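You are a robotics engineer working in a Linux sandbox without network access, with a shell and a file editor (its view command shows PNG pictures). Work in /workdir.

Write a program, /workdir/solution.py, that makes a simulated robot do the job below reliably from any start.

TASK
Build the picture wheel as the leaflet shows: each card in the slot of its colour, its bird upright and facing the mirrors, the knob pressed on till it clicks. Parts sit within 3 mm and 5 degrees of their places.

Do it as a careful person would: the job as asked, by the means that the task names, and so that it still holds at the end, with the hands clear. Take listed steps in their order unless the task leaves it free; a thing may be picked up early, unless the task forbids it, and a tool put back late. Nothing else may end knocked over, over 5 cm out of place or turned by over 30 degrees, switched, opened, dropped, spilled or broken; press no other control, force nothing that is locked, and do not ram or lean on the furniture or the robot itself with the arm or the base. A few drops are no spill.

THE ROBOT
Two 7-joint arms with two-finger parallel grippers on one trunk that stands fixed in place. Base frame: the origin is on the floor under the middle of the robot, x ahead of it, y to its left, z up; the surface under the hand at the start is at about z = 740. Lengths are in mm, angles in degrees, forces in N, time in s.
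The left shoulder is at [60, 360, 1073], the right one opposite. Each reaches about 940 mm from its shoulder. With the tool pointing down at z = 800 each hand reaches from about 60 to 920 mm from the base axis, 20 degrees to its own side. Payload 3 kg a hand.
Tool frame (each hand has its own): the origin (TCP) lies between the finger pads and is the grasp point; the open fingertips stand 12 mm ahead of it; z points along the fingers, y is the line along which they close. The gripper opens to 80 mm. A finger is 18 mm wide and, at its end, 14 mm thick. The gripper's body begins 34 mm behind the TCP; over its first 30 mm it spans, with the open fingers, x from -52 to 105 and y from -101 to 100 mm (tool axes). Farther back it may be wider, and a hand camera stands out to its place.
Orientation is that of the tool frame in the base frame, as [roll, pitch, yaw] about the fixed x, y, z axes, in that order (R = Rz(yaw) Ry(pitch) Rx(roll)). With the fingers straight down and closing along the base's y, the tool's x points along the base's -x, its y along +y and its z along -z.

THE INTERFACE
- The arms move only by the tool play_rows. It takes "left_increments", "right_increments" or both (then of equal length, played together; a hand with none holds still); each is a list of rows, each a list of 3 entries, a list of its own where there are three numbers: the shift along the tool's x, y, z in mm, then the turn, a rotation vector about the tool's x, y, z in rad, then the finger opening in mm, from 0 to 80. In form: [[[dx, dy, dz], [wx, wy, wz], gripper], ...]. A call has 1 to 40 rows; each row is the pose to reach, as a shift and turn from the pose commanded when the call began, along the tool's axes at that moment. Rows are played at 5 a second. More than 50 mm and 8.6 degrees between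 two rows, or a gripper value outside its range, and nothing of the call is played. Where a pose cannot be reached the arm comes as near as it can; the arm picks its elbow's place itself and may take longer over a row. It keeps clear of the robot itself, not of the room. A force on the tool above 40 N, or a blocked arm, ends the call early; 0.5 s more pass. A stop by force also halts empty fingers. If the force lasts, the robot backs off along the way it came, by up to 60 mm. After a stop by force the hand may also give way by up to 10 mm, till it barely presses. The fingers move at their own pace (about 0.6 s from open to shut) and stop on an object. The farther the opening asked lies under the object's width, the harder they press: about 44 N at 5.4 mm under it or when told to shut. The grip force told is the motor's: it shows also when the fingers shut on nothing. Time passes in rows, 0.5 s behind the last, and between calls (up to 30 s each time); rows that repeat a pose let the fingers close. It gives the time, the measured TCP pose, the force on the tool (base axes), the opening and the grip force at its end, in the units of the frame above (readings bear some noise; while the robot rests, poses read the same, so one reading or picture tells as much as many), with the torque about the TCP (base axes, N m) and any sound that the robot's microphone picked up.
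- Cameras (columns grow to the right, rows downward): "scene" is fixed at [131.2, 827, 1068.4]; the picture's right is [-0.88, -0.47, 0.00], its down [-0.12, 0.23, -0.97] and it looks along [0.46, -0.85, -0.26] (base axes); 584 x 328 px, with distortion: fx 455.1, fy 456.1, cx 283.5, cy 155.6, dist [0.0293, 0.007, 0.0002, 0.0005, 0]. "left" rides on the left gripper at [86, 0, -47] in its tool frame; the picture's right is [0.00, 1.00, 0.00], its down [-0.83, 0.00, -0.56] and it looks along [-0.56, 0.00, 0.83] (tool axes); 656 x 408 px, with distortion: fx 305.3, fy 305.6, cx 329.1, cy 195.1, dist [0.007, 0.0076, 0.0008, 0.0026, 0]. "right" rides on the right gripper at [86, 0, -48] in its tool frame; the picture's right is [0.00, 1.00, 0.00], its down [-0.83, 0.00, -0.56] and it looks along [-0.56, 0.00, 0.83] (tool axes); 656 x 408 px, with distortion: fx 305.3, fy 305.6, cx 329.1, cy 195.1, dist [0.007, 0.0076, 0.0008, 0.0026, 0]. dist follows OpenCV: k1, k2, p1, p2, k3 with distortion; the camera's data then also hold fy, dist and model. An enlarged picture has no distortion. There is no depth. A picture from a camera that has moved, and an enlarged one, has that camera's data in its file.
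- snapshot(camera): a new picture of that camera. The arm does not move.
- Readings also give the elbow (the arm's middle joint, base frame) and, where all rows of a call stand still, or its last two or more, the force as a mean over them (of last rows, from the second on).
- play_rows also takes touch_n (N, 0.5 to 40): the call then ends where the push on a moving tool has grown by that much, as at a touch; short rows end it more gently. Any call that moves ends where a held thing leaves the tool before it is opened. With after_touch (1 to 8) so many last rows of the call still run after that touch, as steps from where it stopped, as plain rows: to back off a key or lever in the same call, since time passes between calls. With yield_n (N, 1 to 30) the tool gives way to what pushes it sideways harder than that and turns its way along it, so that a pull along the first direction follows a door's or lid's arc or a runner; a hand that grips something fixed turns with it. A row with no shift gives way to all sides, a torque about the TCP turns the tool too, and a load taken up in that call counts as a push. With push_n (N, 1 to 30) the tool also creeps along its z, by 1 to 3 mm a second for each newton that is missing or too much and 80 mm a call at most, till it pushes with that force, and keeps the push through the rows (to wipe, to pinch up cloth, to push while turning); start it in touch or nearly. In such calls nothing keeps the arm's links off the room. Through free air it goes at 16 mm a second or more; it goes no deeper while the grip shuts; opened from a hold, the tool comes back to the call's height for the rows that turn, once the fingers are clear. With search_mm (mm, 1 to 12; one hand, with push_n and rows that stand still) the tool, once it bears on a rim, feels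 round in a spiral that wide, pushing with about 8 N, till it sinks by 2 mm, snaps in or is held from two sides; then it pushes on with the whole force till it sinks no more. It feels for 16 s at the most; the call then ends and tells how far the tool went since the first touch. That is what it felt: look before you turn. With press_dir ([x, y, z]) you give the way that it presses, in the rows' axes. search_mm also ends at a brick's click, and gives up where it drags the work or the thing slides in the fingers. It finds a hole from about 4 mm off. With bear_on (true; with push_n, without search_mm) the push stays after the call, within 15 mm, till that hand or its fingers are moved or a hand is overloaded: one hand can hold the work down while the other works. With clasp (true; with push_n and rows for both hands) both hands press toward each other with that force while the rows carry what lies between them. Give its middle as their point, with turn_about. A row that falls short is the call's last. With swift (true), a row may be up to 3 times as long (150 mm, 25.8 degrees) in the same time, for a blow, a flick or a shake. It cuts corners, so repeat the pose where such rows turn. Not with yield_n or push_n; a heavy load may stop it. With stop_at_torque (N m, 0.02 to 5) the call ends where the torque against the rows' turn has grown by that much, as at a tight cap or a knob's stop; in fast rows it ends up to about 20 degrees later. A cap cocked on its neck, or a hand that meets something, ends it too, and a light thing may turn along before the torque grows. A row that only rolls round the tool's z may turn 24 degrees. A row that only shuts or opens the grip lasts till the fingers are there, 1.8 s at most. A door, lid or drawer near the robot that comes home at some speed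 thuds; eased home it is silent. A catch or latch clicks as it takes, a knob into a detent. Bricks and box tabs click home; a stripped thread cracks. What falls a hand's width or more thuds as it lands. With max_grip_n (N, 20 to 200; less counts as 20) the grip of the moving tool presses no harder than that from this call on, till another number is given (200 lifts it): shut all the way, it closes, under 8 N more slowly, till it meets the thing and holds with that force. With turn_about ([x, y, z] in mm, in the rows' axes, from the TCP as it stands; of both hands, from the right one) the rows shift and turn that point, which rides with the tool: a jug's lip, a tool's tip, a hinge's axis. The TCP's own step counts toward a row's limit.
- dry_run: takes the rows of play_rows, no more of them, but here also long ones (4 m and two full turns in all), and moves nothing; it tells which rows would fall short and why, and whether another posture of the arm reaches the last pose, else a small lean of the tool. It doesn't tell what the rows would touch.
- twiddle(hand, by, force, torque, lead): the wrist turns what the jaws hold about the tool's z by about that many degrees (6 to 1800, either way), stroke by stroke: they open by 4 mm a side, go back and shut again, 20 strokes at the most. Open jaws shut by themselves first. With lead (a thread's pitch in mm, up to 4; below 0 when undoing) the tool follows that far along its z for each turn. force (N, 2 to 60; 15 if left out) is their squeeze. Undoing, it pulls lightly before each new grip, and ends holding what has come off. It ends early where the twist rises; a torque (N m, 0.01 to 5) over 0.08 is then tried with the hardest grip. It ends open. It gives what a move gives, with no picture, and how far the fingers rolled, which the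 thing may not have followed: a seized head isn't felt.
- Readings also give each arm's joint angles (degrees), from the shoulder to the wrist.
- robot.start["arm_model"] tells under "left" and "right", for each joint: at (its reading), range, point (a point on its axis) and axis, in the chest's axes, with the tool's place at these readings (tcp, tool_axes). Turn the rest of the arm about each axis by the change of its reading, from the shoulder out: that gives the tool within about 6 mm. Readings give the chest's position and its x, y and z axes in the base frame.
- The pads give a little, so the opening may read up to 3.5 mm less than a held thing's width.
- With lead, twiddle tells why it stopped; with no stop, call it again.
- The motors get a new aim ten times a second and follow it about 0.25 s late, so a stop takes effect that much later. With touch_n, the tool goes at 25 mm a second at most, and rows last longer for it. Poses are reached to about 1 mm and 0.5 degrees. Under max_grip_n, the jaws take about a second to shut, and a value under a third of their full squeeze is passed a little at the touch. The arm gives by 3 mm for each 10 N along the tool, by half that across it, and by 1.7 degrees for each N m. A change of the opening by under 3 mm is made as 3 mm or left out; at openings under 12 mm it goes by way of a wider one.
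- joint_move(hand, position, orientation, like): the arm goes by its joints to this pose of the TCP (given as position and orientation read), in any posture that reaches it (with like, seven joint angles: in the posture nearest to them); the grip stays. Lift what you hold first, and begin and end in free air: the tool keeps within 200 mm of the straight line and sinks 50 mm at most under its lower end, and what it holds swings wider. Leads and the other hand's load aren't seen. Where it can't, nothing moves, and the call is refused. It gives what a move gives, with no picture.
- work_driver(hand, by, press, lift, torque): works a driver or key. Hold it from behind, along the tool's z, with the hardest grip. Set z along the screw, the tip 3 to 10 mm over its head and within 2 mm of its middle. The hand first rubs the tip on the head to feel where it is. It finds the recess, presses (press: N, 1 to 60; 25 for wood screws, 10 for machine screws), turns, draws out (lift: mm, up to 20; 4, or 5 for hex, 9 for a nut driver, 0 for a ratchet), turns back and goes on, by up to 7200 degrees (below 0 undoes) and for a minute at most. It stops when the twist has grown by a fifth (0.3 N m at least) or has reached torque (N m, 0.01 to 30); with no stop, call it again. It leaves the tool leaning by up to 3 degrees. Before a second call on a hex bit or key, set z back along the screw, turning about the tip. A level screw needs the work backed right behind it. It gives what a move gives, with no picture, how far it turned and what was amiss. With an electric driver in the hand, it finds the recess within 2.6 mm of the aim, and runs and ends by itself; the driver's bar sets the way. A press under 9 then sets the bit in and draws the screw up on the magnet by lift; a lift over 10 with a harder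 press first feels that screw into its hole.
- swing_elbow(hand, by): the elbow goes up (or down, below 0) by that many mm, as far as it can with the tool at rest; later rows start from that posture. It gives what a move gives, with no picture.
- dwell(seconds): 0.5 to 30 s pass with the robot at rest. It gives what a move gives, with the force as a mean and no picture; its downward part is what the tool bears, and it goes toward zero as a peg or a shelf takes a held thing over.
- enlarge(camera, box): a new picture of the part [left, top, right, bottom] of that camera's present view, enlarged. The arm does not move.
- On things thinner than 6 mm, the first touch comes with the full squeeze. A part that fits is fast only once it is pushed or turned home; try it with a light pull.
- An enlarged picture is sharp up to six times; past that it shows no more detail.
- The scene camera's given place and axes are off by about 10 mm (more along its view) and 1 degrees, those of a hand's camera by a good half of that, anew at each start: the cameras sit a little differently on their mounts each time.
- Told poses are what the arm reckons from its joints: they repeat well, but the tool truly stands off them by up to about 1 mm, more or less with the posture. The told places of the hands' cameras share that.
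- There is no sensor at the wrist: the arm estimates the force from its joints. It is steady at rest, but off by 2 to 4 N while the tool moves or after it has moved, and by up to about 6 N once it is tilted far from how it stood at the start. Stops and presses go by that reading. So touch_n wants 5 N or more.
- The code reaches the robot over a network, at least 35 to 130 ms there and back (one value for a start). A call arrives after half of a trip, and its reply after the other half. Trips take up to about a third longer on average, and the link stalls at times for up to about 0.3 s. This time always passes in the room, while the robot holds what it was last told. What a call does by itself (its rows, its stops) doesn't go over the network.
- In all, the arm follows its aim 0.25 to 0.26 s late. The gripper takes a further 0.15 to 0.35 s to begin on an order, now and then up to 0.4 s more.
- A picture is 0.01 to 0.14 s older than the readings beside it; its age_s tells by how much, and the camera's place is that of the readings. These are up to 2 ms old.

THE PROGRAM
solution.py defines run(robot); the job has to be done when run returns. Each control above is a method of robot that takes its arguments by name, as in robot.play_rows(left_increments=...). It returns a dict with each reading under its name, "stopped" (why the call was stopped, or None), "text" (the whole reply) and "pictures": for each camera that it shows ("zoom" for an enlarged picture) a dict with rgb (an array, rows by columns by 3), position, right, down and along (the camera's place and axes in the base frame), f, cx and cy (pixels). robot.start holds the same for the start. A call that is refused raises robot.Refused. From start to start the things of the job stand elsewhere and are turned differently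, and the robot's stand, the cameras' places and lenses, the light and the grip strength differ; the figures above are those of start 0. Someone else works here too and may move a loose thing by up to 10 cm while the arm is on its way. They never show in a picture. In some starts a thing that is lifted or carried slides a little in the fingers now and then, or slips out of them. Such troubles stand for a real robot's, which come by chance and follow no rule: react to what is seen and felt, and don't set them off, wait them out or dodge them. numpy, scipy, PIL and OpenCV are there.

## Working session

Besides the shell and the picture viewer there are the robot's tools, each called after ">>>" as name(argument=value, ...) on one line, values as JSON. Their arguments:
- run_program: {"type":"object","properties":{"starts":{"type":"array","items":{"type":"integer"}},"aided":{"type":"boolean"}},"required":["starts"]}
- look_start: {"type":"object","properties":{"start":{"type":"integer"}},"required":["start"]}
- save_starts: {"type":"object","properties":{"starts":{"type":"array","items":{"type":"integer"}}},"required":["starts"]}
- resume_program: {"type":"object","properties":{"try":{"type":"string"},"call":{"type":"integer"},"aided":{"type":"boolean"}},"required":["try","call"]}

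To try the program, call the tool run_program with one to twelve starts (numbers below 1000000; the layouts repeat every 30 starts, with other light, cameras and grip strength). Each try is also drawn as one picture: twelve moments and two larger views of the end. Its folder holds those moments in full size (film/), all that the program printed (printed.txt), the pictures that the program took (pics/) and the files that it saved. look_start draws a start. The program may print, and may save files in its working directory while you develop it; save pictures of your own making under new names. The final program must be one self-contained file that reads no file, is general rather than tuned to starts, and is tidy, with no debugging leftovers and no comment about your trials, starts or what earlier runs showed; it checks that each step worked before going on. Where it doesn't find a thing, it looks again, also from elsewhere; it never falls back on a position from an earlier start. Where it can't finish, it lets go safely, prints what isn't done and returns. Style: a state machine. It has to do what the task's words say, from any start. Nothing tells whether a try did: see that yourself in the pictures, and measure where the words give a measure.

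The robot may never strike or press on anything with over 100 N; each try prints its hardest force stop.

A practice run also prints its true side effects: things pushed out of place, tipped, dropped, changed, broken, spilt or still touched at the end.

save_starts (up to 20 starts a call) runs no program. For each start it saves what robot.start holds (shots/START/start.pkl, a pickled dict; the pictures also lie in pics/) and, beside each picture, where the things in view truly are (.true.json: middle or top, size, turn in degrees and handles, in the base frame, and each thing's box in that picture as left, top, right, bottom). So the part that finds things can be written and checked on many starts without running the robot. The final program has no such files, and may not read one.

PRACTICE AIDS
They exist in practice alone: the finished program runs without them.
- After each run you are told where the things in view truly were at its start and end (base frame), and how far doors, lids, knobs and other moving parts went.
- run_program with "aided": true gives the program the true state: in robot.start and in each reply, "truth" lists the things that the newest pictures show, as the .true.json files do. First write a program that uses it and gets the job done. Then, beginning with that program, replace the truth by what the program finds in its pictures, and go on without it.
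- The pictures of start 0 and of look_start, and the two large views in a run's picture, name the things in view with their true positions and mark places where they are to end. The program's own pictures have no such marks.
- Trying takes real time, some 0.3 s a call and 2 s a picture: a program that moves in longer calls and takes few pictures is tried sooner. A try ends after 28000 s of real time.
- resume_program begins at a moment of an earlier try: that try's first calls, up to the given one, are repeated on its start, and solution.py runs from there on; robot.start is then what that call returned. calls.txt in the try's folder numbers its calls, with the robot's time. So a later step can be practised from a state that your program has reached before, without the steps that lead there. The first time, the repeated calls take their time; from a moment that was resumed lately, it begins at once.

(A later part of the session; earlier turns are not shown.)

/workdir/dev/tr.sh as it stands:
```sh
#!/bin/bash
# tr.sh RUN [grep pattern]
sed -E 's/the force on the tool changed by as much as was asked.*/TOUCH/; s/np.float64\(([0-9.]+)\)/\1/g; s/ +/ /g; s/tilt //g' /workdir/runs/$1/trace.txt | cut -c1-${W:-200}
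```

>>> run_program(starts=[62,63,64,68,69,73,74,78,79,80,86,87], aided=true)

```text
start 62: the program ran to its end; ended at 726 s after 424 calls; force stops 0; side effects: none; picture: runs/032_start62/film.png
truly, at the start (base frame, mm): walnut wheel foot middle [454.0, 73.0, 799.0], turned 107.0 degrees; brass bearing middle [451.0, 318.0, 753.0], turned -44.0 degrees; slotted platter middle [615.0, 326.0, 762.0], turned -47.0 degrees; mirror drum middle [694.0, -70.0, 775.0], turned -140.0 degrees; red bird card middle [567.0, -186.0, 774.0], turned -91.0 degrees; orange bird card middle [496.0, -239.0, 774.0], turned -91.0 degrees; yellow bird card middle [565.0, -294.0, 774.0], turned -91.0 degrees; green bird card middle [497.0, -131.0, 774.0], turned -91.0 degrees; teal bird card middle [495.0, -293.0, 774.0], turned -91.0 degrees; blue bird card middle [566.0, -240.0, 774.0], turned -91.0 degrees; purple bird card middle [497.0, -185.0, 774.0], turned -91.0 degrees; pink bird card middle [567.0, -132.0, 774.0], turned -91.0 degrees; ball knob middle [717.0, -301.0, 759.0], turned -5.0 degrees; bird card board middle [591.0, -213.0, 748.0], turned -91.0 degrees; platter board middle [580.0, 327.0, 750.0], turned -92.0 degrees; picture wheel leaflet middle [893.0, 18.0, 873.0], turned -86.0 degrees
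truly, at the end (base frame, mm): walnut wheel foot middle [454.0, 73.0, 799.0], turned 107.0 degrees; brass bearing middle [454.0, 74.0, 775.0], turned 46.0 degrees; slotted platter middle [454.0, 73.0, 794.0], turned -156.0 degrees; mirror drum middle [454.0, 74.0, 817.0], turned -22.0 degrees; red bird card middle [483.0, 10.0, 812.0], turned -156.0 degrees; orange bird card middle [430.0, 8.0, 812.0], turned 159.0 degrees; yellow bird card middle [391.0, 45.0, 812.0], turned 114.0 degrees; green bird card middle [389.0, 98.0, 812.0], turned 69.0 degrees; teal bird card middle [425.0, 137.0, 812.0], turned 24.0 degrees; blue bird card middle [479.0, 139.0, 812.0], turned -20.0 degrees; purple bird card middle [518.0, 101.0, 812.0], turned -66.0 degrees; pink bird card middle [520.0, 49.0, 812.0], turned -111.0 degrees; ball knob middle [454.0, 73.0, 861.0], turned -76.0 degrees; platter board middle [580.0, 327.0, 750.0], turned -92.0 degrees; bird card board middle [592.0, -213.0, 748.0], turned -91.0 degrees
bearing: it does not sit right
bearing: it does not sit right
bearing: it does not sit right
The picture wheel is built.
calls 425 clock 725.7 cpu 41

start 63: the program ran to its end; ended at 638 s after 391 calls; force stops 0; side effects: none; picture: runs/032_start63/film.png
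truly, at the start (base frame, mm): walnut wheel foot middle [485.0, 90.0, 799.0], turned -63.0 degrees; brass bearing middle [485.0, 319.0, 753.0], turned -91.0 degrees; slotted platter middle [620.0, 316.0, 762.0], turned -46.0 degrees; mirror drum middle [651.0, -201.0, 779.0], turned -151.0 degrees; red bird card middle [562.0, -189.0, 774.0], turned -89.0 degrees; orange bird card middle [493.0, -245.0, 774.0], turned -89.0 degrees; yellow bird card middle [564.0, -297.0, 774.0], turned -89.0 degrees; green bird card middle [491.0, -137.0, 774.0], turned -89.0 degrees; teal bird card middle [494.0, -299.0, 774.0], turned -89.0 degrees; blue bird card middle [563.0, -243.0, 774.0], turned -89.0 degrees; purple bird card middle [492.0, -191.0, 774.0], turned -89.0 degrees; pink bird card middle [561.0, -135.0, 774.0], turned -89.0 degrees; ball knob middle [705.0, -382.0, 751.0], turned -104.0 degrees; platter board middle [585.0, 317.0, 750.0], turned -91.0 degrees; bird card board middle [587.0, -216.0, 748.0], turned -89.0 degrees; picture wheel leaflet middle [884.0, 89.0, 873.0], turned -99.0 degrees
truly, at the end (base frame, mm): walnut wheel foot middle [484.0, 90.0, 799.0], turned -62.0 degrees; brass bearing middle [484.0, 91.0, 775.0], turned -56.0 degrees; slotted platter middle [484.0, 91.0, 794.0], turned -156.0 degrees; mirror drum middle [484.0, 91.0, 817.0], turned -22.0 degrees; red bird card middle [513.0, 27.0, 812.0], turned -156.0 degrees; orange bird card middle [459.0, 25.0, 812.0], turned 159.0 degrees; yellow bird card middle [420.0, 62.0, 812.0], turned 114.0 degrees; green bird card middle [419.0, 116.0, 812.0], turned 69.0 degrees; teal bird card middle [455.0, 154.0, 812.0], turned 25.0 degrees; blue bird card middle [509.0, 156.0,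 812.0], turned -21.0 degrees; purple bird card middle [548.0, 119.0, 812.0], turned -66.0 degrees; pink bird card middle [549.0, 66.0, 812.0], turned -111.0 degrees; ball knob middle [484.0, 90.0, 861.0], turned -141.0 degrees; platter board middle [585.0, 317.0, 750.0], turned -91.0 degrees; bird card board middle [588.0, -216.0, 748.0], turned -89.0 degrees
The picture wheel is built.
calls 392 clock 638.2 cpu 36

start 64: the program ran to its end; ended at 664 s after 416 calls; force stops 0; side effects: none; picture: runs/032_start64/film.png
truly, at the start (base frame, mm): walnut wheel foot middle [372.0, -8.0, 799.0], turned 78.0 degrees; brass bearing middle [386.0, 336.0, 753.0], turned -100.0 degrees; slotted platter middle [519.0, 312.0, 762.0], turned -55.0 degrees; mirror drum middle [549.0, -187.0, 779.0], turned -42.0 degrees; red bird card middle [455.0, -183.0, 774.0], turned -90.0 degrees; orange bird card middle [385.0, -237.0, 774.0], turned -90.0 degrees; yellow bird card middle [455.0, -291.0, 774.0], turned -90.0 degrees; green bird card middle [385.0, -129.0, 774.0], turned -90.0 degrees; teal bird card middle [385.0, -291.0, 774.0], turned -90.0 degrees; blue bird card middle [455.0, -237.0, 774.0], turned -90.0 degrees; purple bird card middle [385.0, -183.0, 774.0], turned -90.0 degrees; pink bird card middle [455.0, -129.0, 774.0], turned -90.0 degrees; ball knob middle [640.0, -293.0, 751.0], turned -91.0 degrees; bird card board middle [480.0, -210.0, 748.0], turned -90.0 degrees; platter board middle [485.0, 318.0, 750.0], turned -100.0 degrees
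truly, at the end (base frame, mm): walnut wheel foot middle [372.0, -8.0, 799.0], turned 78.0 degrees; brass bearing middle [372.0, -8.0, 775.0], turned -64.0 degrees; slotted platter middle [372.0, -8.0, 794.0], turned -156.0 degrees; mirror drum middle [371.0, -8.0, 817.0], turned 113.0 degrees; red bird card middle [400.0, -72.0, 812.0], turned -156.0 degrees; orange bird card middle [347.0, -74.0, 812.0], turned 159.0 degrees; yellow bird card middle [308.0, -38.0, 812.0], turned 114.0 degrees; green bird card middle [306.0, 16.0, 812.0], turned 69.0 degrees; teal bird card middle [343.0, 55.0, 812.0], turned 24.0 degrees; blue bird card middle [397.0, 57.0, 812.0], turned -21.0 degrees; purple bird card middle [435.0, 20.0, 812.0], turned -66.0 degrees; pink bird card middle [437.0, -33.0, 812.0], turned -111.0 degrees; ball knob middle [372.0, -8.0, 861.0], turned -5.0 degrees; platter board middle [485.0, 318.0, 750.0], turned -100.0 degrees; bird card board middle [480.0, -210.0, 748.0], turned -90.0 degrees
drum: the drum is not where it was
The picture wheel is built.
calls 417 clock 663.5 cpu 43

start 68: the program ran to its end; ended at 774 s after 478 calls; force stops 0; side effects: none; picture: runs/032_start68/film.png
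truly, at the start (base frame, mm): walnut wheel foot middle [631.0, 74.0, 799.0], turned -63.0 degrees; brass bearing middle [535.0, 428.0, 753.0], turned 176.0 degrees; slotted platter middle [679.0, 315.0, 762.0], turned -52.0 degrees; mirror drum middle [736.0, -70.0, 775.0], turned 81.0 degrees; red bird card middle [605.0, -183.0, 774.0], turned -90.0 degrees; orange bird card middle [535.0, -237.0, 774.0], turned -90.0 degrees; yellow bird card middle [605.0, -291.0, 774.0], turned -90.0 degrees; green bird card middle [535.0, -129.0, 774.0], turned -90.0 degrees; teal bird card middle [535.0, -291.0, 774.0], turned -90.0 degrees; blue bird card middle [605.0, -237.0, 774.0], turned -90.0 degrees; purple bird card middle [535.0, -183.0, 774.0], turned -90.0 degrees; pink bird card middle [605.0, -129.0, 774.0], turned -90.0 degrees; ball knob middle [466.0, -206.0, 751.0], turned -78.0 degrees; platter board middle [644.0, 320.0, 750.0], turned -97.0 degrees; bird card board middle [630.0, -210.0, 748.0], turned -90.0 degrees; picture wheel leaflet middle [968.0, 166.0, 873.0], turned -92.0 degrees
truly, at the end (base frame, mm): walnut wheel foot middle [631.0, 74.0, 799.0], turned -63.0 degrees; slotted platter middle [630.0, 74.0, 794.0], turned -154.0 degrees; mirror drum middle [630.0, 74.0, 817.0], turned -112.0 degrees; red bird card middle [661.0, 11.0, 812.0], turned -154.0 degrees; orange bird card middle [607.0, 8.0, 812.0], turned 161.0 degrees; yellow bird card middle [567.0, 43.0, 812.0], turned 116.0 degrees; green bird card middle [564.0, 97.0, 812.0], turned 70.0 degrees; teal bird card middle [600.0, 137.0, 812.0], turned 26.0 degrees; blue bird card middle [654.0, 140.0, 812.0], turned -20.0 degrees; purple bird card middle [693.0, 104.0,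 812.0], turned -65.0 degrees; pink bird card middle [696.0, 51.0, 812.0], turned -109.0 degrees; ball knob middle [631.0, 74.0, 861.0], turned -93.0 degrees; platter board middle [644.0, 320.0, 750.0], turned -98.0 degrees; bird card board middle [627.0, -210.0, 748.0], turned -90.0 degrees
knob: the knob slipped out of the fingers
knob: the knob slipped out of the fingers
The picture wheel is built.
calls 479 clock 774.2 cpu 50

start 69: the program ran to its end; ended at 824 s after 478 calls; force stops 0; side effects: none; picture: runs/032_start69/film.png
truly, at the start (base frame, mm): walnut wheel foot middle [372.0, 26.0, 799.0], turned 91.0 degrees; brass bearing middle [361.0, 343.0, 753.0], turned -44.0 degrees; slotted platter middle [531.0, 315.0, 762.0], turned -32.0 degrees; mirror drum middle [606.0, -91.0, 777.0], turned -154.0 degrees; red bird card middle [464.0, -187.0, 774.0], turned -90.0 degrees; orange bird card middle [394.0, -241.0, 774.0], turned -90.0 degrees; yellow bird card middle [464.0, -295.0, 774.0], turned -90.0 degrees; green bird card middle [394.0, -133.0, 774.0], turned -90.0 degrees; teal bird card middle [394.0, -295.0, 774.0], turned -90.0 degrees; blue bird card middle [464.0, -241.0, 774.0], turned -90.0 degrees; purple bird card middle [394.0, -187.0, 774.0], turned -90.0 degrees; pink bird card middle [464.0, -133.0, 774.0], turned -90.0 degrees; ball knob middle [615.0, -260.0, 759.0], turned -121.0 degrees; bird card board middle [489.0, -214.0, 748.0], turned -90.0 degrees; picture wheel leaflet middle [852.0, -7.0, 873.0], turned -87.0 degrees; platter board middle [497.0, 307.0, 750.0], turned -77.0 degrees
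truly, at the end (base frame, mm): walnut wheel foot middle [372.0, 26.0, 799.0], turned 91.0 degrees; slotted platter middle [371.0, 26.0, 794.0], turned -155.0 degrees; mirror drum middle [371.0, 26.0, 817.0], turned 23.0 degrees; red bird card middle [401.0, -38.0, 812.0], turned -155.0 degrees; orange bird card middle [347.0, -40.0, 812.0], turned 160.0 degrees; yellow bird card middle [308.0, -4.0, 812.0], turned 115.0 degrees; green bird card middle [306.0, 50.0, 812.0], turned 70.0 degrees; teal bird card middle [342.0, 89.0, 812.0], turned 25.0 degrees; blue bird card middle [396.0, 91.0, 812.0], turned -20.0 degrees; purple bird card middle [435.0, 55.0, 812.0], turned -65.0 degrees; pink bird card middle [437.0, 2.0, 812.0], turned -111.0 degrees; ball knob middle [372.0, 26.0, 861.0], turned 158.0 degrees; platter board middle [496.0, 303.0, 750.0], turned -75.0 degrees; bird card board middle [488.0, -214.0, 748.0], turned -91.0 degrees
bearing: the bearing is not where it was
blue: the blue slipped out of the fingers
The picture wheel is built.
calls 479 clock 823.8 cpu 81

start 73: the program ran to its end; ended at 696 s after 429 calls; force stops 0; side effects: none; picture: runs/032_start73/film.png
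truly, at the start (base frame, mm): walnut wheel foot middle [514.0, -46.0, 799.0], turned -90.0 degrees; brass bearing middle [529.0, 385.0, 753.0], turned -38.0 degrees; slotted platter middle [681.0, 290.0, 762.0], turned -52.0 degrees; mirror drum middle [651.0, -169.0, 779.0], turned 100.0 degrees; red bird card middle [596.0, -219.0, 774.0], turned -92.0 degrees; orange bird card middle [524.0, -271.0, 774.0], turned -92.0 degrees; yellow bird card middle [592.0, -327.0, 774.0], turned -92.0 degrees; green bird card middle [528.0, -163.0, 774.0], turned -92.0 degrees; teal bird card middle [523.0, -325.0, 774.0], turned -92.0 degrees; blue bird card middle [594.0, -273.0, 774.0], turned -92.0 degrees; purple bird card middle [526.0, -217.0, 774.0], turned -92.0 degrees; pink bird card middle [597.0, -165.0, 774.0], turned -92.0 degrees; ball knob middle [774.0, -253.0, 751.0], turned -87.0 degrees; bird card board middle [620.0, -247.0, 748.0], turned -92.0 degrees; platter board middle [647.0, 294.0, 750.0], turned -97.0 degrees
truly, at the end (base frame, mm): walnut wheel foot middle [514.0, -45.0, 799.0], turned -91.0 degrees; brass bearing middle [513.0, -45.0, 775.0], turned 52.0 degrees; slotted platter middle [514.0, -45.0, 794.0], turned -157.0 degrees; mirror drum middle [514.0, -45.0, 817.0], turned -68.0 degrees; red bird card middle [542.0, -109.0, 812.0], turned -157.0 degrees; orange bird card middle [488.0, -110.0, 812.0], turned 158.0 degrees; yellow bird card middle [450.0, -72.0, 812.0], turned 113.0 degrees; green bird card middle [449.0, -19.0, 812.0], turned 68.0 degrees; teal bird card middle [486.0, 19.0, 812.0], turned 23.0 degrees; blue bird card middle [540.0, 20.0, 812.0], turned -22.0 degrees; purple bird card middle [579.0, -18.0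, 812.0], turned -67.0 degrees; pink bird card middle [579.0, -71.0, 812.0], turned -112.0 degrees; ball knob middle [514.0, -45.0, 861.0], turned -125.0 degrees; platter board middle [647.0, 294.0, 750.0], turned -97.0 degrees; bird card board middle [620.0, -247.0, 748.0], turned -92.0 degrees
The picture wheel is built.
calls 430 clock 695.7 cpu 63

start 74: the program ran to its end; ended at 734 s after 449 calls; force stops 0; side effects: none; picture: runs/032_start74/film.png
truly, at the start (base frame, mm): walnut wheel foot middle [566.0, 17.0, 799.0], turned 173.0 degrees; brass bearing middle [586.0, 431.0, 753.0], turned -78.0 degrees; slotted platter middle [733.0, 346.0, 762.0], turned -49.0 degrees; mirror drum middle [797.0, -109.0, 778.0], turned 110.0 degrees; red bird card middle [689.0, -194.0, 774.0], turned -93.0 degrees; orange bird card middle [616.0, -244.0, 774.0], turned -93.0 degrees; yellow bird card middle [683.0, -302.0, 774.0], turned -93.0 degrees; green bird card middle [622.0, -136.0, 774.0], turned -93.0 degrees; teal bird card middle [613.0, -298.0, 774.0], turned -93.0 degrees; blue bird card middle [686.0, -248.0, 774.0], turned -93.0 degrees; purple bird card middle [619.0, -190.0, 774.0], turned -93.0 degrees; pink bird card middle [692.0, -140.0, 774.0], turned -93.0 degrees; ball knob middle [544.0, -285.0, 751.0], turned 148.0 degrees; platter board middle [698.0, 349.0, 750.0], turned -94.0 degrees; bird card board middle [712.0, -222.0, 748.0], turned -93.0 degrees; picture wheel leaflet middle [1056.0, 63.0, 873.0], turned -104.0 degrees
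truly, at the end (base frame, mm): walnut wheel foot middle [566.0, 17.0, 799.0], turned 173.0 degrees; slotted platter middle [566.0, 17.0, 794.0], turned -156.0 degrees; mirror drum middle [566.0, 17.0, 817.0], turned -67.0 degrees; red bird card middle [595.0, -47.0, 812.0], turned -156.0 degrees; orange bird card middle [541.0, -48.0, 812.0], turned 159.0 degrees; yellow bird card middle [503.0, -12.0, 812.0], turned 114.0 degrees; green bird card middle [501.0, 42.0, 812.0], turned 69.0 degrees; teal bird card middle [537.0, 81.0, 812.0], turned 24.0 degrees; blue bird card middle [592.0, 83.0, 812.0], turned -21.0 degrees; purple bird card middle [630.0, 46.0, 812.0], turned -66.0 degrees; pink bird card middle [632.0, -7.0, 812.0], turned -111.0 degrees; ball knob middle [544.0, -285.0, 751.0], turned 148.0 degrees; platter board middle [698.0, 349.0, 750.0], turned -94.0 degrees
yellow: the yellow slipped out of the fingers
pink: the pink did not go in
pink: it is no longer in its place
pink: it is no longer in its place
pink: it is no longer in its place
pink: it is no longer in its place
pink: it is no longer in its place
pink: it is no longer in its place
pink: it is no longer in its place
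pink: it is no longer in its place
pink: it is no longer in its place
Not done: pink, knob
calls 450 clock 733.5 cpu 108

start 78: the program ran to its end; ended at 658 s after 405 calls; force stops 0; side effects: none; picture: runs/032_start78/film.png
truly, at the start (base frame, mm): walnut wheel foot middle [653.0, 21.0, 799.0], turned -47.0 degrees; brass bearing middle [521.0, 270.0, 752.0], turned -50.0 degrees; slotted platter middle [690.0, 261.0, 762.0], turned -44.0 degrees; mirror drum middle [731.0, -207.0, 779.0], turned -152.0 degrees; red bird card middle [578.0, -240.0, 774.0], turned -88.0 degrees; orange bird card middle [510.0, -296.0, 774.0], turned -88.0 degrees; yellow bird card middle [581.0, -348.0, 774.0], turned -88.0 degrees; green bird card middle [507.0, -188.0, 774.0], turned -88.0 degrees; teal bird card middle [511.0, -350.0, 774.0], turned -88.0 degrees; blue bird card middle [580.0, -294.0, 774.0], turned -88.0 degrees; purple bird card middle [508.0, -242.0, 774.0], turned -88.0 degrees; pink bird card middle [577.0, -186.0, 774.0], turned -88.0 degrees; ball knob middle [701.0, -317.0, 759.0], turned 159.0 degrees; bird card board middle [604.0, -266.0, 748.0], turned -88.0 degrees; platter board middle [655.0, 260.0, 750.0], turned -89.0 degrees
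truly, at the end (base frame, mm): walnut wheel foot middle [654.0, 21.0, 799.0], turned -47.0 degrees; brass bearing middle [653.0, 20.0, 775.0], turned -55.0 degrees; slotted platter middle [654.0, 21.0, 794.0], turned -157.0 degrees; mirror drum middle [653.0, 20.0, 817.0], turned -23.0 degrees; red bird card middle [682.0, -44.0, 812.0], turned -157.0 degrees; orange bird card middle [628.0, -45.0, 812.0], turned 158.0 degrees; yellow bird card middle [590.0, -8.0, 812.0], turned 114.0 degrees; green bird card middle [588.0, 46.0, 812.0], turned 68.0 degrees; teal bird card middle [625.0, 85.0, 812.0], turned 24.0 degrees; blue bird card middle [680.0, 86.0, 812.0], turned -21.0 degrees; purple bird card middle [718.0, 49.0, 812.0], turned -67.0 degrees; pink bird card middle [719.0, -5.0, 812.0], turned -111.0 degrees; ball knob middle [654.0, 21.0, 861.0], turned 86.0 degrees; bird card board middle [605.0, -266.0, 748.0], turned -88.0 degrees; platter board middle [655.0, 260.0, 750.0], turned -89.0 degrees
The picture wheel is built.
calls 406 clock 657.5 cpu 46

start 79: the program ran to its end; ended at 646 s after 418 calls; force stops 0; side effects: none; picture: runs/032_start79/film.png
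truly, at the start (base frame, mm): walnut wheel foot middle [617.0, -73.0, 799.0], turned 37.0 degrees; brass bearing middle [592.0, 303.0, 753.0], turned -31.0 degrees; slotted platter middle [727.0, 216.0, 762.0], turned -61.0 degrees; mirror drum middle [809.0, -240.0, 779.0], turned 70.0 degrees; red bird card middle [655.0, -283.0, 774.0], turned -90.0 degrees; orange bird card middle [585.0, -337.0, 774.0], turned -90.0 degrees; yellow bird card middle [655.0, -391.0, 774.0], turned -90.0 degrees; green bird card middle [585.0, -229.0, 774.0], turned -90.0 degrees; teal bird card middle [585.0, -391.0, 774.0], turned -90.0 degrees; blue bird card middle [655.0, -337.0, 774.0], turned -90.0 degrees; purple bird card middle [585.0, -283.0, 774.0], turned -90.0 degrees; pink bird card middle [655.0, -229.0, 774.0], turned -90.0 degrees; ball knob middle [799.0, -430.0, 752.0], turned -112.0 degrees; bird card board middle [680.0, -310.0, 748.0], turned -90.0 degrees; platter board middle [694.0, 226.0, 750.0], turned -106.0 degrees
truly, at the end (base frame, mm): walnut wheel foot middle [616.0, -73.0, 799.0], turned 37.0 degrees; brass bearing middle [616.0, -73.0, 775.0], turned 69.0 degrees; slotted platter middle [616.0, -73.0, 794.0], turned -155.0 degrees; mirror drum middle [616.0, -74.0, 817.0], turned -111.0 degrees; red bird card middle [646.0, -137.0, 812.0], turned -155.0 degrees; orange bird card middle [593.0, -139.0, 812.0], turned 160.0 degrees; yellow bird card middle [553.0, -103.0, 812.0], turned 115.0 degrees; green bird card middle [550.0, -50.0, 812.0], turned 70.0 degrees; teal bird card middle [587.0, -10.0, 812.0], turned 25.0 degrees; blue bird card middle [641.0, -8.0, 812.0], turned -20.0 degrees; purple bird card middle [680.0, -44.0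, 812.0], turned -65.0 degrees; pink bird card middle [682.0, -97.0, 812.0], turned -110.0 degrees; ball knob middle [616.0, -73.0, 861.0], turned 132.0 degrees; bird card board middle [674.0, -310.0, 748.0], turned -91.0 degrees
The picture wheel is built.
calls 419 clock 646.2 cpu 48

start 80: the program ran to its end; ended at 605 s after 382 calls; force stops 0; side effects: none; picture: runs/032_start80/film.png
truly, at the start (base frame, mm): walnut wheel foot middle [610.0, 85.0, 799.0], turned 4.0 degrees; brass bearing middle [501.0, 319.0, 753.0], turned 12.0 degrees; slotted platter middle [665.0, 320.0, 762.0], turned -45.0 degrees; mirror drum middle [752.0, -67.0, 776.0], turned 93.0 degrees; red bird card middle [630.0, -165.0, 774.0], turned -95.0 degrees; orange bird card middle [556.0, -212.0, 774.0], turned -95.0 degrees; yellow bird card middle [620.0, -273.0, 774.0], turned -95.0 degrees; green bird card middle [565.0, -105.0, 774.0], turned -95.0 degrees; teal bird card middle [551.0, -266.0, 774.0], turned -95.0 degrees; blue bird card middle [625.0, -219.0, 774.0], turned -95.0 degrees; purple bird card middle [560.0, -159.0, 774.0], turned -95.0 degrees; pink bird card middle [635.0, -111.0, 774.0], turned -95.0 degrees; ball knob middle [519.0, -261.0, 759.0], turned 149.0 degrees; platter board middle [630.0, 320.0, 750.0], turned -90.0 degrees; bird card board middle [653.0, -194.0, 748.0], turned -95.0 degrees
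truly, at the end (base frame, mm): walnut wheel foot middle [610.0, 85.0, 799.0], turned 4.0 degrees; brass bearing middle [611.0, 85.0, 775.0], turned 67.0 degrees; slotted platter middle [611.0, 85.0, 794.0], turned -155.0 degrees; mirror drum middle [610.0, 85.0, 817.0], turned -112.0 degrees; red bird card middle [640.0, 21.0, 812.0], turned -155.0 degrees; orange bird card middle [586.0, 19.0, 812.0], turned 160.0 degrees; yellow bird card middle [547.0, 55.0, 812.0], turned 115.0 degrees; green bird card middle [545.0, 108.0, 812.0], turned 69.0 degrees; teal bird card middle [581.0, 148.0, 812.0], turned 25.0 degrees; blue bird card middle [635.0, 150.0, 812.0], turned -20.0 degrees; purple bird card middle [674.0, 114.0, 812.0], turned -65.0 degrees; pink bird card middle [676.0, 61.0, 812.0], turned -110.0 degrees; ball knob middle [610.0, 85.0, 861.0], turned 147.0 degrees; platter board middle [630.0, 320.0, 750.0], turned -90.0 degrees
The picture wheel is built.
calls 383 clock 605.1 cpu 39

start 86: the program ran to its end; ended at 661 s after 413 calls; force stops 0; side effects: none; picture: runs/032_start86/film.png
truly, at the start (base frame, mm): walnut wheel foot middle [572.0, 44.0, 799.0], turned 82.0 degrees; brass bearing middle [420.0, 341.0, 753.0], turned -98.0 degrees; slotted platter middle [554.0, 322.0, 762.0], turned -53.0 degrees; mirror drum middle [590.0, -185.0, 779.0], turned -135.0 degrees; red bird card middle [520.0, -192.0, 774.0], turned -90.0 degrees; orange bird card middle [450.0, -246.0, 774.0], turned -90.0 degrees; yellow bird card middle [520.0, -300.0, 774.0], turned -90.0 degrees; green bird card middle [450.0, -138.0, 774.0], turned -90.0 degrees; teal bird card middle [450.0, -300.0, 774.0], turned -90.0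 degrees; blue bird card middle [520.0, -246.0, 774.0], turned -90.0 degrees; purple bird card middle [450.0, -192.0, 774.0], turned -90.0 degrees; pink bird card middle [520.0, -138.0, 774.0], turned -90.0 degrees; ball knob middle [395.0, -342.0, 751.0], turned -120.0 degrees; bird card board middle [545.0, -219.0, 748.0], turned -90.0 degrees; platter board middle [519.0, 327.0, 750.0], turned -98.0 degrees
truly, at the end (base frame, mm): walnut wheel foot middle [571.0, 45.0, 799.0], turned 81.0 degrees; brass bearing middle [571.0, 45.0, 775.0], turned -63.0 degrees; slotted platter middle [571.0, 45.0, 794.0], turned -150.0 degrees; mirror drum middle [571.0, 45.0, 817.0], turned 74.0 degrees; red bird card middle [606.0, -16.0, 812.0], turned -150.0 degrees; orange bird card middle [553.0, -22.0, 812.0], turned 165.0 degrees; yellow bird card middle [511.0, 10.0, 812.0], turned 119.0 degrees; green bird card middle [504.0, 63.0, 812.0], turned 75.0 degrees; teal bird card middle [536.0, 106.0, 812.0], turned 30.0 degrees; blue bird card middle [590.0, 113.0, 812.0], turned -15.0 degrees; purple bird card middle [632.0, 80.0, 812.0], turned -60.0 degrees; pink bird card middle [639.0, 26.0, 812.0], turned -105.0 degrees; ball knob middle [571.0, 45.0, 861.0], turned -78.0 degrees; platter board middle [519.0, 327.0, 750.0], turned -98.0 degrees; bird card board middle [544.0, -219.0, 748.0], turned -90.0 degrees
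pink: it is no longer in its place
pink: it is no longer in its place
The picture wheel is built.
calls 414 clock 660.9 cpu 50

start 87: the program ran to its end; ended at 702 s after 434 calls; force stops 0; side effects: none; picture: runs/032_start87/film.png
truly, at the start (base frame, mm): walnut wheel foot middle [440.0, 74.0, 799.0], turned -63.0 degrees; brass bearing middle [476.0, 368.0, 753.0], turned 91.0 degrees; slotted platter middle [598.0, 367.0, 762.0], turned 84.0 degrees; mirror drum middle [582.0, -127.0, 779.0], turned 155.0 degrees; red bird card middle [430.0, -188.0, 774.0], turned -91.0 degrees; orange bird card middle [359.0, -241.0, 774.0], turned -91.0 degrees; yellow bird card middle [428.0, -296.0, 774.0], turned -91.0 degrees; green bird card middle [360.0, -133.0, 774.0], turned -91.0 degrees; teal bird card middle [358.0, -295.0, 774.0], turned -91.0 degrees; blue bird card middle [429.0, -242.0, 774.0], turned -91.0 degrees; purple bird card middle [360.0, -187.0, 774.0], turned -91.0 degrees; pink bird card middle [430.0, -134.0, 774.0], turned -91.0 degrees; ball knob middle [361.0, -361.0, 751.0], turned -117.0 degrees; bird card board middle [454.0, -215.0, 748.0], turned -91.0 degrees; picture wheel leaflet middle [852.0, -15.0, 873.0], turned -90.0 degrees
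truly, at the end (base frame, mm): walnut wheel foot middle [440.0, 74.0, 799.0], turned -63.0 degrees; slotted platter middle [440.0, 74.0, 794.0], turned -154.0 degrees; mirror drum middle [440.0, 74.0, 817.0], turned -19.0 degrees; red bird card middle [470.0, 11.0, 812.0], turned -154.0 degrees; orange bird card middle [417.0, 8.0, 812.0], turned 161.0 degrees; yellow bird card middle [377.0, 43.0, 812.0], turned 116.0 degrees; green bird card middle [374.0, 97.0, 812.0], turned 71.0 degrees; teal bird card middle [410.0, 137.0, 812.0], turned 26.0 degrees; blue bird card middle [463.0, 141.0, 812.0], turned -19.0 degrees; purple bird card middle [503.0, 105.0, 812.0], turned -64.0 degrees; pink bird card middle [506.0, 51.0, 812.0], turned -109.0 degrees; ball knob middle [440.0, 74.0, 861.0], turned 63.0 degrees; platter board middle [476.0, 354.0, 750.0], turned -92.0 degrees; bird card board middle [455.0, -215.0, 748.0], turned -91.0 degrees
The picture wheel is built.
calls 435 clock 702.4 cpu 46
```

```bash
cd /workdir; python dev/sum.py 032; W=170 dev/tr.sh 032_start74 | grep -n -A60 "\[aim pink" | head -90
```

```text
== 032_start62 t=726 cards off 1.3 yaw 1 tilt 0 | drum -1 z817 | knob z861 | elbow 13 short 0 feel 2 setdown 0 str 0 tw 1
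== 032_start63 t=638 cards off 1.1 yaw 1 tilt 0 | drum -1 z817 | knob z861 | elbow 11 short 0 feel 1 setdown 0 str 0 tw 1
== 032_start64 t=664 cards off 1.5 yaw 0 tilt 0 | drum -1 z817 | knob z861 | elbow 16 short 0 feel 2 setdown 0 str 0 tw 1
     TROUBLE the drum is not where it was #107 q [0.01]
== 032_start68 t=774 cards off 1.2 yaw 1 tilt 0 | drum -3 z817 | knob z861 | elbow 8 short 1 feel 3 setdown 0 str 1 tw 1
     #372 right [473.0, -118.5, 935.7] F [-2.1, -2.9, -1.1] w 0.0 heard: thud | stopped in row 10 (right hand): the held thing left the tool; the commanded pose is now the me
     TROUBLE the knob slipped out of the fingers #372 q [0.89]
     #393 right [505.8, -99.6, 909.8] F [-1.6, -0.6, 0.0] w 0.0 heard: thud | stopped in row 8 (right hand): the held thing left the tool; the commanded pose is now the measu
     TROUBLE the knob slipped out of the fingers #393 q [0.92]
== 032_start69 t=824 cards off 1.1 yaw 1 tilt 0 | drum -2 z817 | knob z861 | elbow 14 short 0 feel 1 setdown 0 str 2 tw 1
     TROUBLE the bearing is not where it was #64 q [0.32]
     #316 right [462.7, -242.1, 820.2] F [-0.3, -1.0, -2.3] w 0.0 stopped in row 4 (right hand): the held thing left the tool; the commanded pose is now the measured one
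     TROUBLE the blue slipped out of the fingers #316 q [0.31]
     REFUSED it found no way there; nothing moved
== 032_start73 t=696 cards off 0.8 yaw 0 tilt 0 | drum -1 z817 | knob z861 | elbow 9 short 0 feel 1 setdown 0 str 2 tw 1
== 032_start74 t=734 cards off 1.3 yaw 0 tilt 1 | drum -1 z817 | knob z751 | elbow 4 short 0 feel 0 setdown 0 str 0 tw 1
     #168 right [683.6, -301.2, 821.6] F [0.8, 1.0, -1.4] w 0.0 stopped in row 4 (right hand): the held thing left the tool; the commanded pose is now the measured one
     TROUBLE the yellow slipped out of the fingers #168 q [0.92]
     TROUBLE the pink did not go in #342 q [0.89, 0.91]
== 032_start78 t=658 cards off 1.7 yaw 1 tilt 0 | drum -1 z817 | knob z861 | elbow 9 short 0 feel 2 setdown 0 str 1 tw 1
== 032_start79 t=646 cards off 1.3 yaw 0 tilt 0 | drum -1 z817 | knob z861 | elbow 5 short 0 feel 1 setdown 0 str 1 tw 1
== 032_start80 t=605 cards off 1.3 yaw 1 tilt 0 | drum -2 z817 | knob z861 | elbow 7 short 0 feel 2 setdown 0 str 0 tw 1
== 032_start86 t=661 cards off 1.0 yaw 1 tilt 0 | drum -1 z817 | knob z861 | elbow 8 short 0 feel 2 setdown 0 str 0 tw 1
== 032_start87 t=702 cards off 0.8 yaw 0 tilt 0 | drum 0 z817 | knob z861 | elbow 16 short 0 feel 2 setdown 0 str 1 tw 2
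157:[aim pink] #331 t=499
158- load moved 1.7 hold [-1.4 0.6 47.7] lean 0.1 REL [-1.2 1. 0.3] q [0.89, 0.91]
159-[insert pink] #334 t=501
160- lower left 0.1 F [0.4, -1.3, 1.6]
161- #340 right [632.7, -5.5, 841.9] F [0.1, -0.8, 2.9] w 2.4 stopped in row 7 (right hand): TOUCH
162- #341 right [632.7, -6.6, 840.9] F [-0.7, 0.9, 1.6] w 2.4 stopped in row 3 (right hand): TOUCH
163- lower left 6.5 F [-0.7, 0.9, 1.6]
164- TROUBLE the pink did not go in #342 q [0.89, 0.91]
165-[recover pink] #342 t=512
166:[aim pink] #342 t=512
167- load moved 1.4 hold [-0.1 0. 48.1] lean 0.3 REL [-1.1 -1.1 -0.3] q [0.94, 0.89]
168-[insert pink] #345 t=514
169- lower left -0.9 F [-0.3, 0.5, 1.3]
170- lower left 0.3 F [-0.1, 0.1, 0.7]
171-[check pink] #353 t=525
172- at seat pink q 0.76 off [-0.1 -0.2 -0.1] lean 0.2 yaw -0.5 ERR [0.5 0.7 0.9] 0/0 dyaw -0.3
173-[review pink] #356 t=528
174- at seat drum q 0.71 off [-0.6 -0.1 0.8] lean 0.5 yaw -1.3 ERR [0.5 1.2 1.4] 0/0 dyaw -0.1
175- at seat red q 0.84 off [ 0.4 -0.2 0. ] lean 1.2 yaw 0.1 ERR [1. 1.2 0.9] 1/1 dyaw 0.2
176- at seat orange q 0.85 off [0.4 0.3 0.3] lean 0.2 yaw 0.1 ERR [0.9 1.1 1. ] 0/0 dyaw 0.3
177- at seat yellow q 0.84 off [ 0. -0.6 0.2] lean 0.1 yaw 0.1 ERR [0.4 0.8 0.9] 0/0 dyaw 0.3
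178- at seat green q 0.78 off [ 0.2 -0.4 0.1] lean 0.1 yaw 0.1 ERR [0.6 0.4 0.8] 0/0 dyaw 0.3
179- at seat teal q 0.84 off [ 0.3 -0.2 0.1] lean 0.4 yaw 0.0 ERR [1.1 0.6 0.9] 0/0 dyaw 0.2
180- at seat blue q 0.80 off [0.3 0.3 0.1] lean 0.3 yaw -0.1 ERR [0. 0.2 1. ] 0/0 dyaw 0.1
181- at seat purple q 0.91 off [0.7 0.1 0.2] lean 0.2 yaw 0.1 ERR [0.3 0.3 1.2] 0/0 dyaw 0.3
182- at seat pink q 0.48 off [ 0.4 -0.3 -0.1] lean 0.1 yaw -0.7 ERR [0.2 0.6 0.9] 0/0 dyaw -0.5
183-[check pink] #363 t=540
184- at seat pink q 0.75 off [-0.1 -0.4 -0.1] lean 0.2 yaw -0.5 ERR [0.6 0.6 1.1] 0/0 dyaw -0.3
185-[review pink] #366 t=547
186- at seat drum q 0.68 off [-0.7 0. 0.7] lean 0.6 yaw -1.4 ERR [0.6 1.3 1.4] 1/0 dyaw -0.2
187- at seat red q 0.82 off [ 0.5 -0.4 0. ] lean 1.2 yaw -0.0 ERR [1.1 1.3 0.9] 1/1 dyaw 0.2
188- at seat orange q 0.85 off [0.5 0.2 0.2] lean 0.2 yaw 0.1 ERR [1. 1.1 1. ] 0/0 dyaw 0.3
189- at seat yellow q 0.86 off [ 0.1 -0.6 0.3] lean 0.1 yaw 0.1 ERR [0.5 0.8 1. ] 0/0 dyaw 0.3
190- at seat green q 0.79 off [ 0.3 -0.4 0.1] lean 0.1 yaw 0.1 ERR [0.6 0.4 0.8] 0/0 dyaw 0.3
191- at seat teal q 0.83 off [ 0.2 -0.1 0.1] lean 0.4 yaw 0.0 ERR [1.1 0.6 0.9] 0/0 dyaw 0.2
192- at seat blue q 0.78 off [0.1 0.3 0.1] lean 0.2 yaw 0.1 ERR [0.1 0.3 1.1] 0/0 dyaw 0.3
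193- at seat purple q 0.89 off [0.6 0.1 0.2] lean 0.1 yaw 0.1 ERR [0.4 0.3 1.3] 0/0 dyaw 0.3
194- at seat pink q 0.47 off [ 0.3 -0.5 -0. ] lean 0.1 yaw -0.5 ERR [0.3 0.6 1. ] 0/0 dyaw -0.3
195-[check pink] #373 t=560
196- at seat pink q 0.76 off [ 0.1 -0.3 0.1] lean 0.2 yaw -0.5 ERR [0.7 0.7 1.2] 0/0 dyaw -0.3
197-[review pink] #376 t=568
198- at seat drum q 0.69 off [-0.6 -0. 0.6] lean 0.4 yaw -1.1 ERR [0.7 1.2 1.2] 0/0 dyaw 0.1
199- at seat red q 0.82 off [ 0.4 -0.3 -0.1] lean 1.2 yaw 0.0 ERR [1.2 1.2 0.8] 1/1 dyaw 0.2
200- at seat orange q 0.85 off [0.5 0.2 0.1] lean 0.2 yaw 0.1 ERR [1.1 1. 0.8] 0/0 dyaw 0.3
201- at seat yellow q 0.85 off [ 0.1 -0.5 0.1] lean 0.0 yaw 0.0 ERR [0.5 0.8 0.8] 0/0 dyaw 0.2
202- at seat green q 0.78 off [ 0.3 -0.4 -0. ] lean 0.1 yaw 0.1 ERR [0.7 0.4 0.6] 0/0 dyaw 0.3
203- at seat teal q 0.83 off [ 0.2 -0.1 -0. ] lean 0.4 yaw 0.0 ERR [1.2 0.6 0.8] 0/0 dyaw 0.2
204- at seat blue q 0.82 off [0.1 0.3 0. ] lean 0.1 yaw 0.1 ERR [0.2 0.3 1. ] 0/0 dyaw 0.3
205- at seat purple q 0.90 off [0.6 0.1 0.1] lean 0.1 yaw 0.1 ERR [0.4 0.3 1.1] 0/0 dyaw 0.3
206- at seat pink q 0.49 off [ 0.2 -0.4 -0.1] lean 0.1 yaw -0.5 ERR [0.4 0.5 0.9] 0/0 dyaw -0.3
207-[check pink] #383 t=580
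208- at seat pink q 0.76 off [ 0. -0.5 -0. ] lean 0.1 yaw -0.4 ERR [0.6 0.5 1.1] 0/0 dyaw -0.3
209-[review pink] #386 t=590
210- elbow right [3.4, 31.1, 35.4, 91.8, -19.4, 63.4, -126.5] -> [28.7, 26.5, 4.5, 92.3, -2.3, 61.4, -136.3]
211- at seat drum q 0.69 off [-0.6 -0. 0.7] lean 0.5 yaw -1.2 ERR [0.7 1.3 1.3] 0/0 dyaw -0.0
212- at seat red q 0.83 off [ 0.4 -0.3 -0.1] lean 1.2 yaw 0.1 ERR [1.2 1.2 0.9] 1/1 dyaw 0.2
213- at seat orange q 0.85 off [0.5 0.2 0.1] lean 0.2 yaw 0.1 ERR [1.1 1. 0.9] 0/0 dyaw 0.3
214- at seat yellow q 0.84 off [ 0.1 -0.6 0.1] lean 0.1 yaw 0.1 ERR [0.5 0.8 0.9] 0/0 dyaw 0.3
215- at seat green q 0.78 off [ 0.2 -0.5 0. ] lean 0.1 yaw 0.1 ERR [0.6 0.4 0.7] 0/0 dyaw 0.3
216- at seat teal q 0.84 off [ 0.1 -0.1 0. ] lean 0.3 yaw 0.0 ERR [1.2 0.7 0.9] 0/0 dyaw 0.2
217- at seat blue q 0.77 off [0.1 0.3 0. ] lean 0.2 yaw 0.1 ERR [0.2 0.3 1. ] 0/0 dyaw 0.3
218- at seat purple q 0.89 off [0.6 0.1 0.1] lean 0.2 yaw 0.1 ERR [0.4 0.4 1.2] 0/0 dyaw 0.3
219- at seat pink q 0.47 off [ 0.5 -0.3 -0.1] lean 0.2 yaw -0.6 ERR [0.2 0.6 1. ] 0/0 dyaw -0.4
220-[check pink] #395 t=605
221- at seat pink q 0.75 off [ 0. -0.4 -0. ] lean 0.2 yaw -0.5 ERR [0.6 0.6 1.1] 0/0 dyaw -0.3
222-[review pink] #398 t=613
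223- at seat drum q 0.69 off [-0.6 -0. 0.7] lean 0.5 yaw -1.3 ERR [0.6 1.4 1.4] 0/0 dyaw -0.1
224- at seat red q 0.82 off [ 0.4 -0.3 -0.1] lean 1.2 yaw -0.0 ERR [1.1 1.3 0.9] 1/1 dyaw 0.2
225- at seat orange q 0.85 off [0.5 0.3 0.2] lean 0.2 yaw 0.1 ERR [0.9 1.2 1. ] 0/0 dyaw 0.3
226- at seat yellow q 0.84 off [ 0.1 -0.5 0.3] lean 0.1 yaw 0.1 ERR [0.4 1. 1. ] 0/0 dyaw 0.3
```

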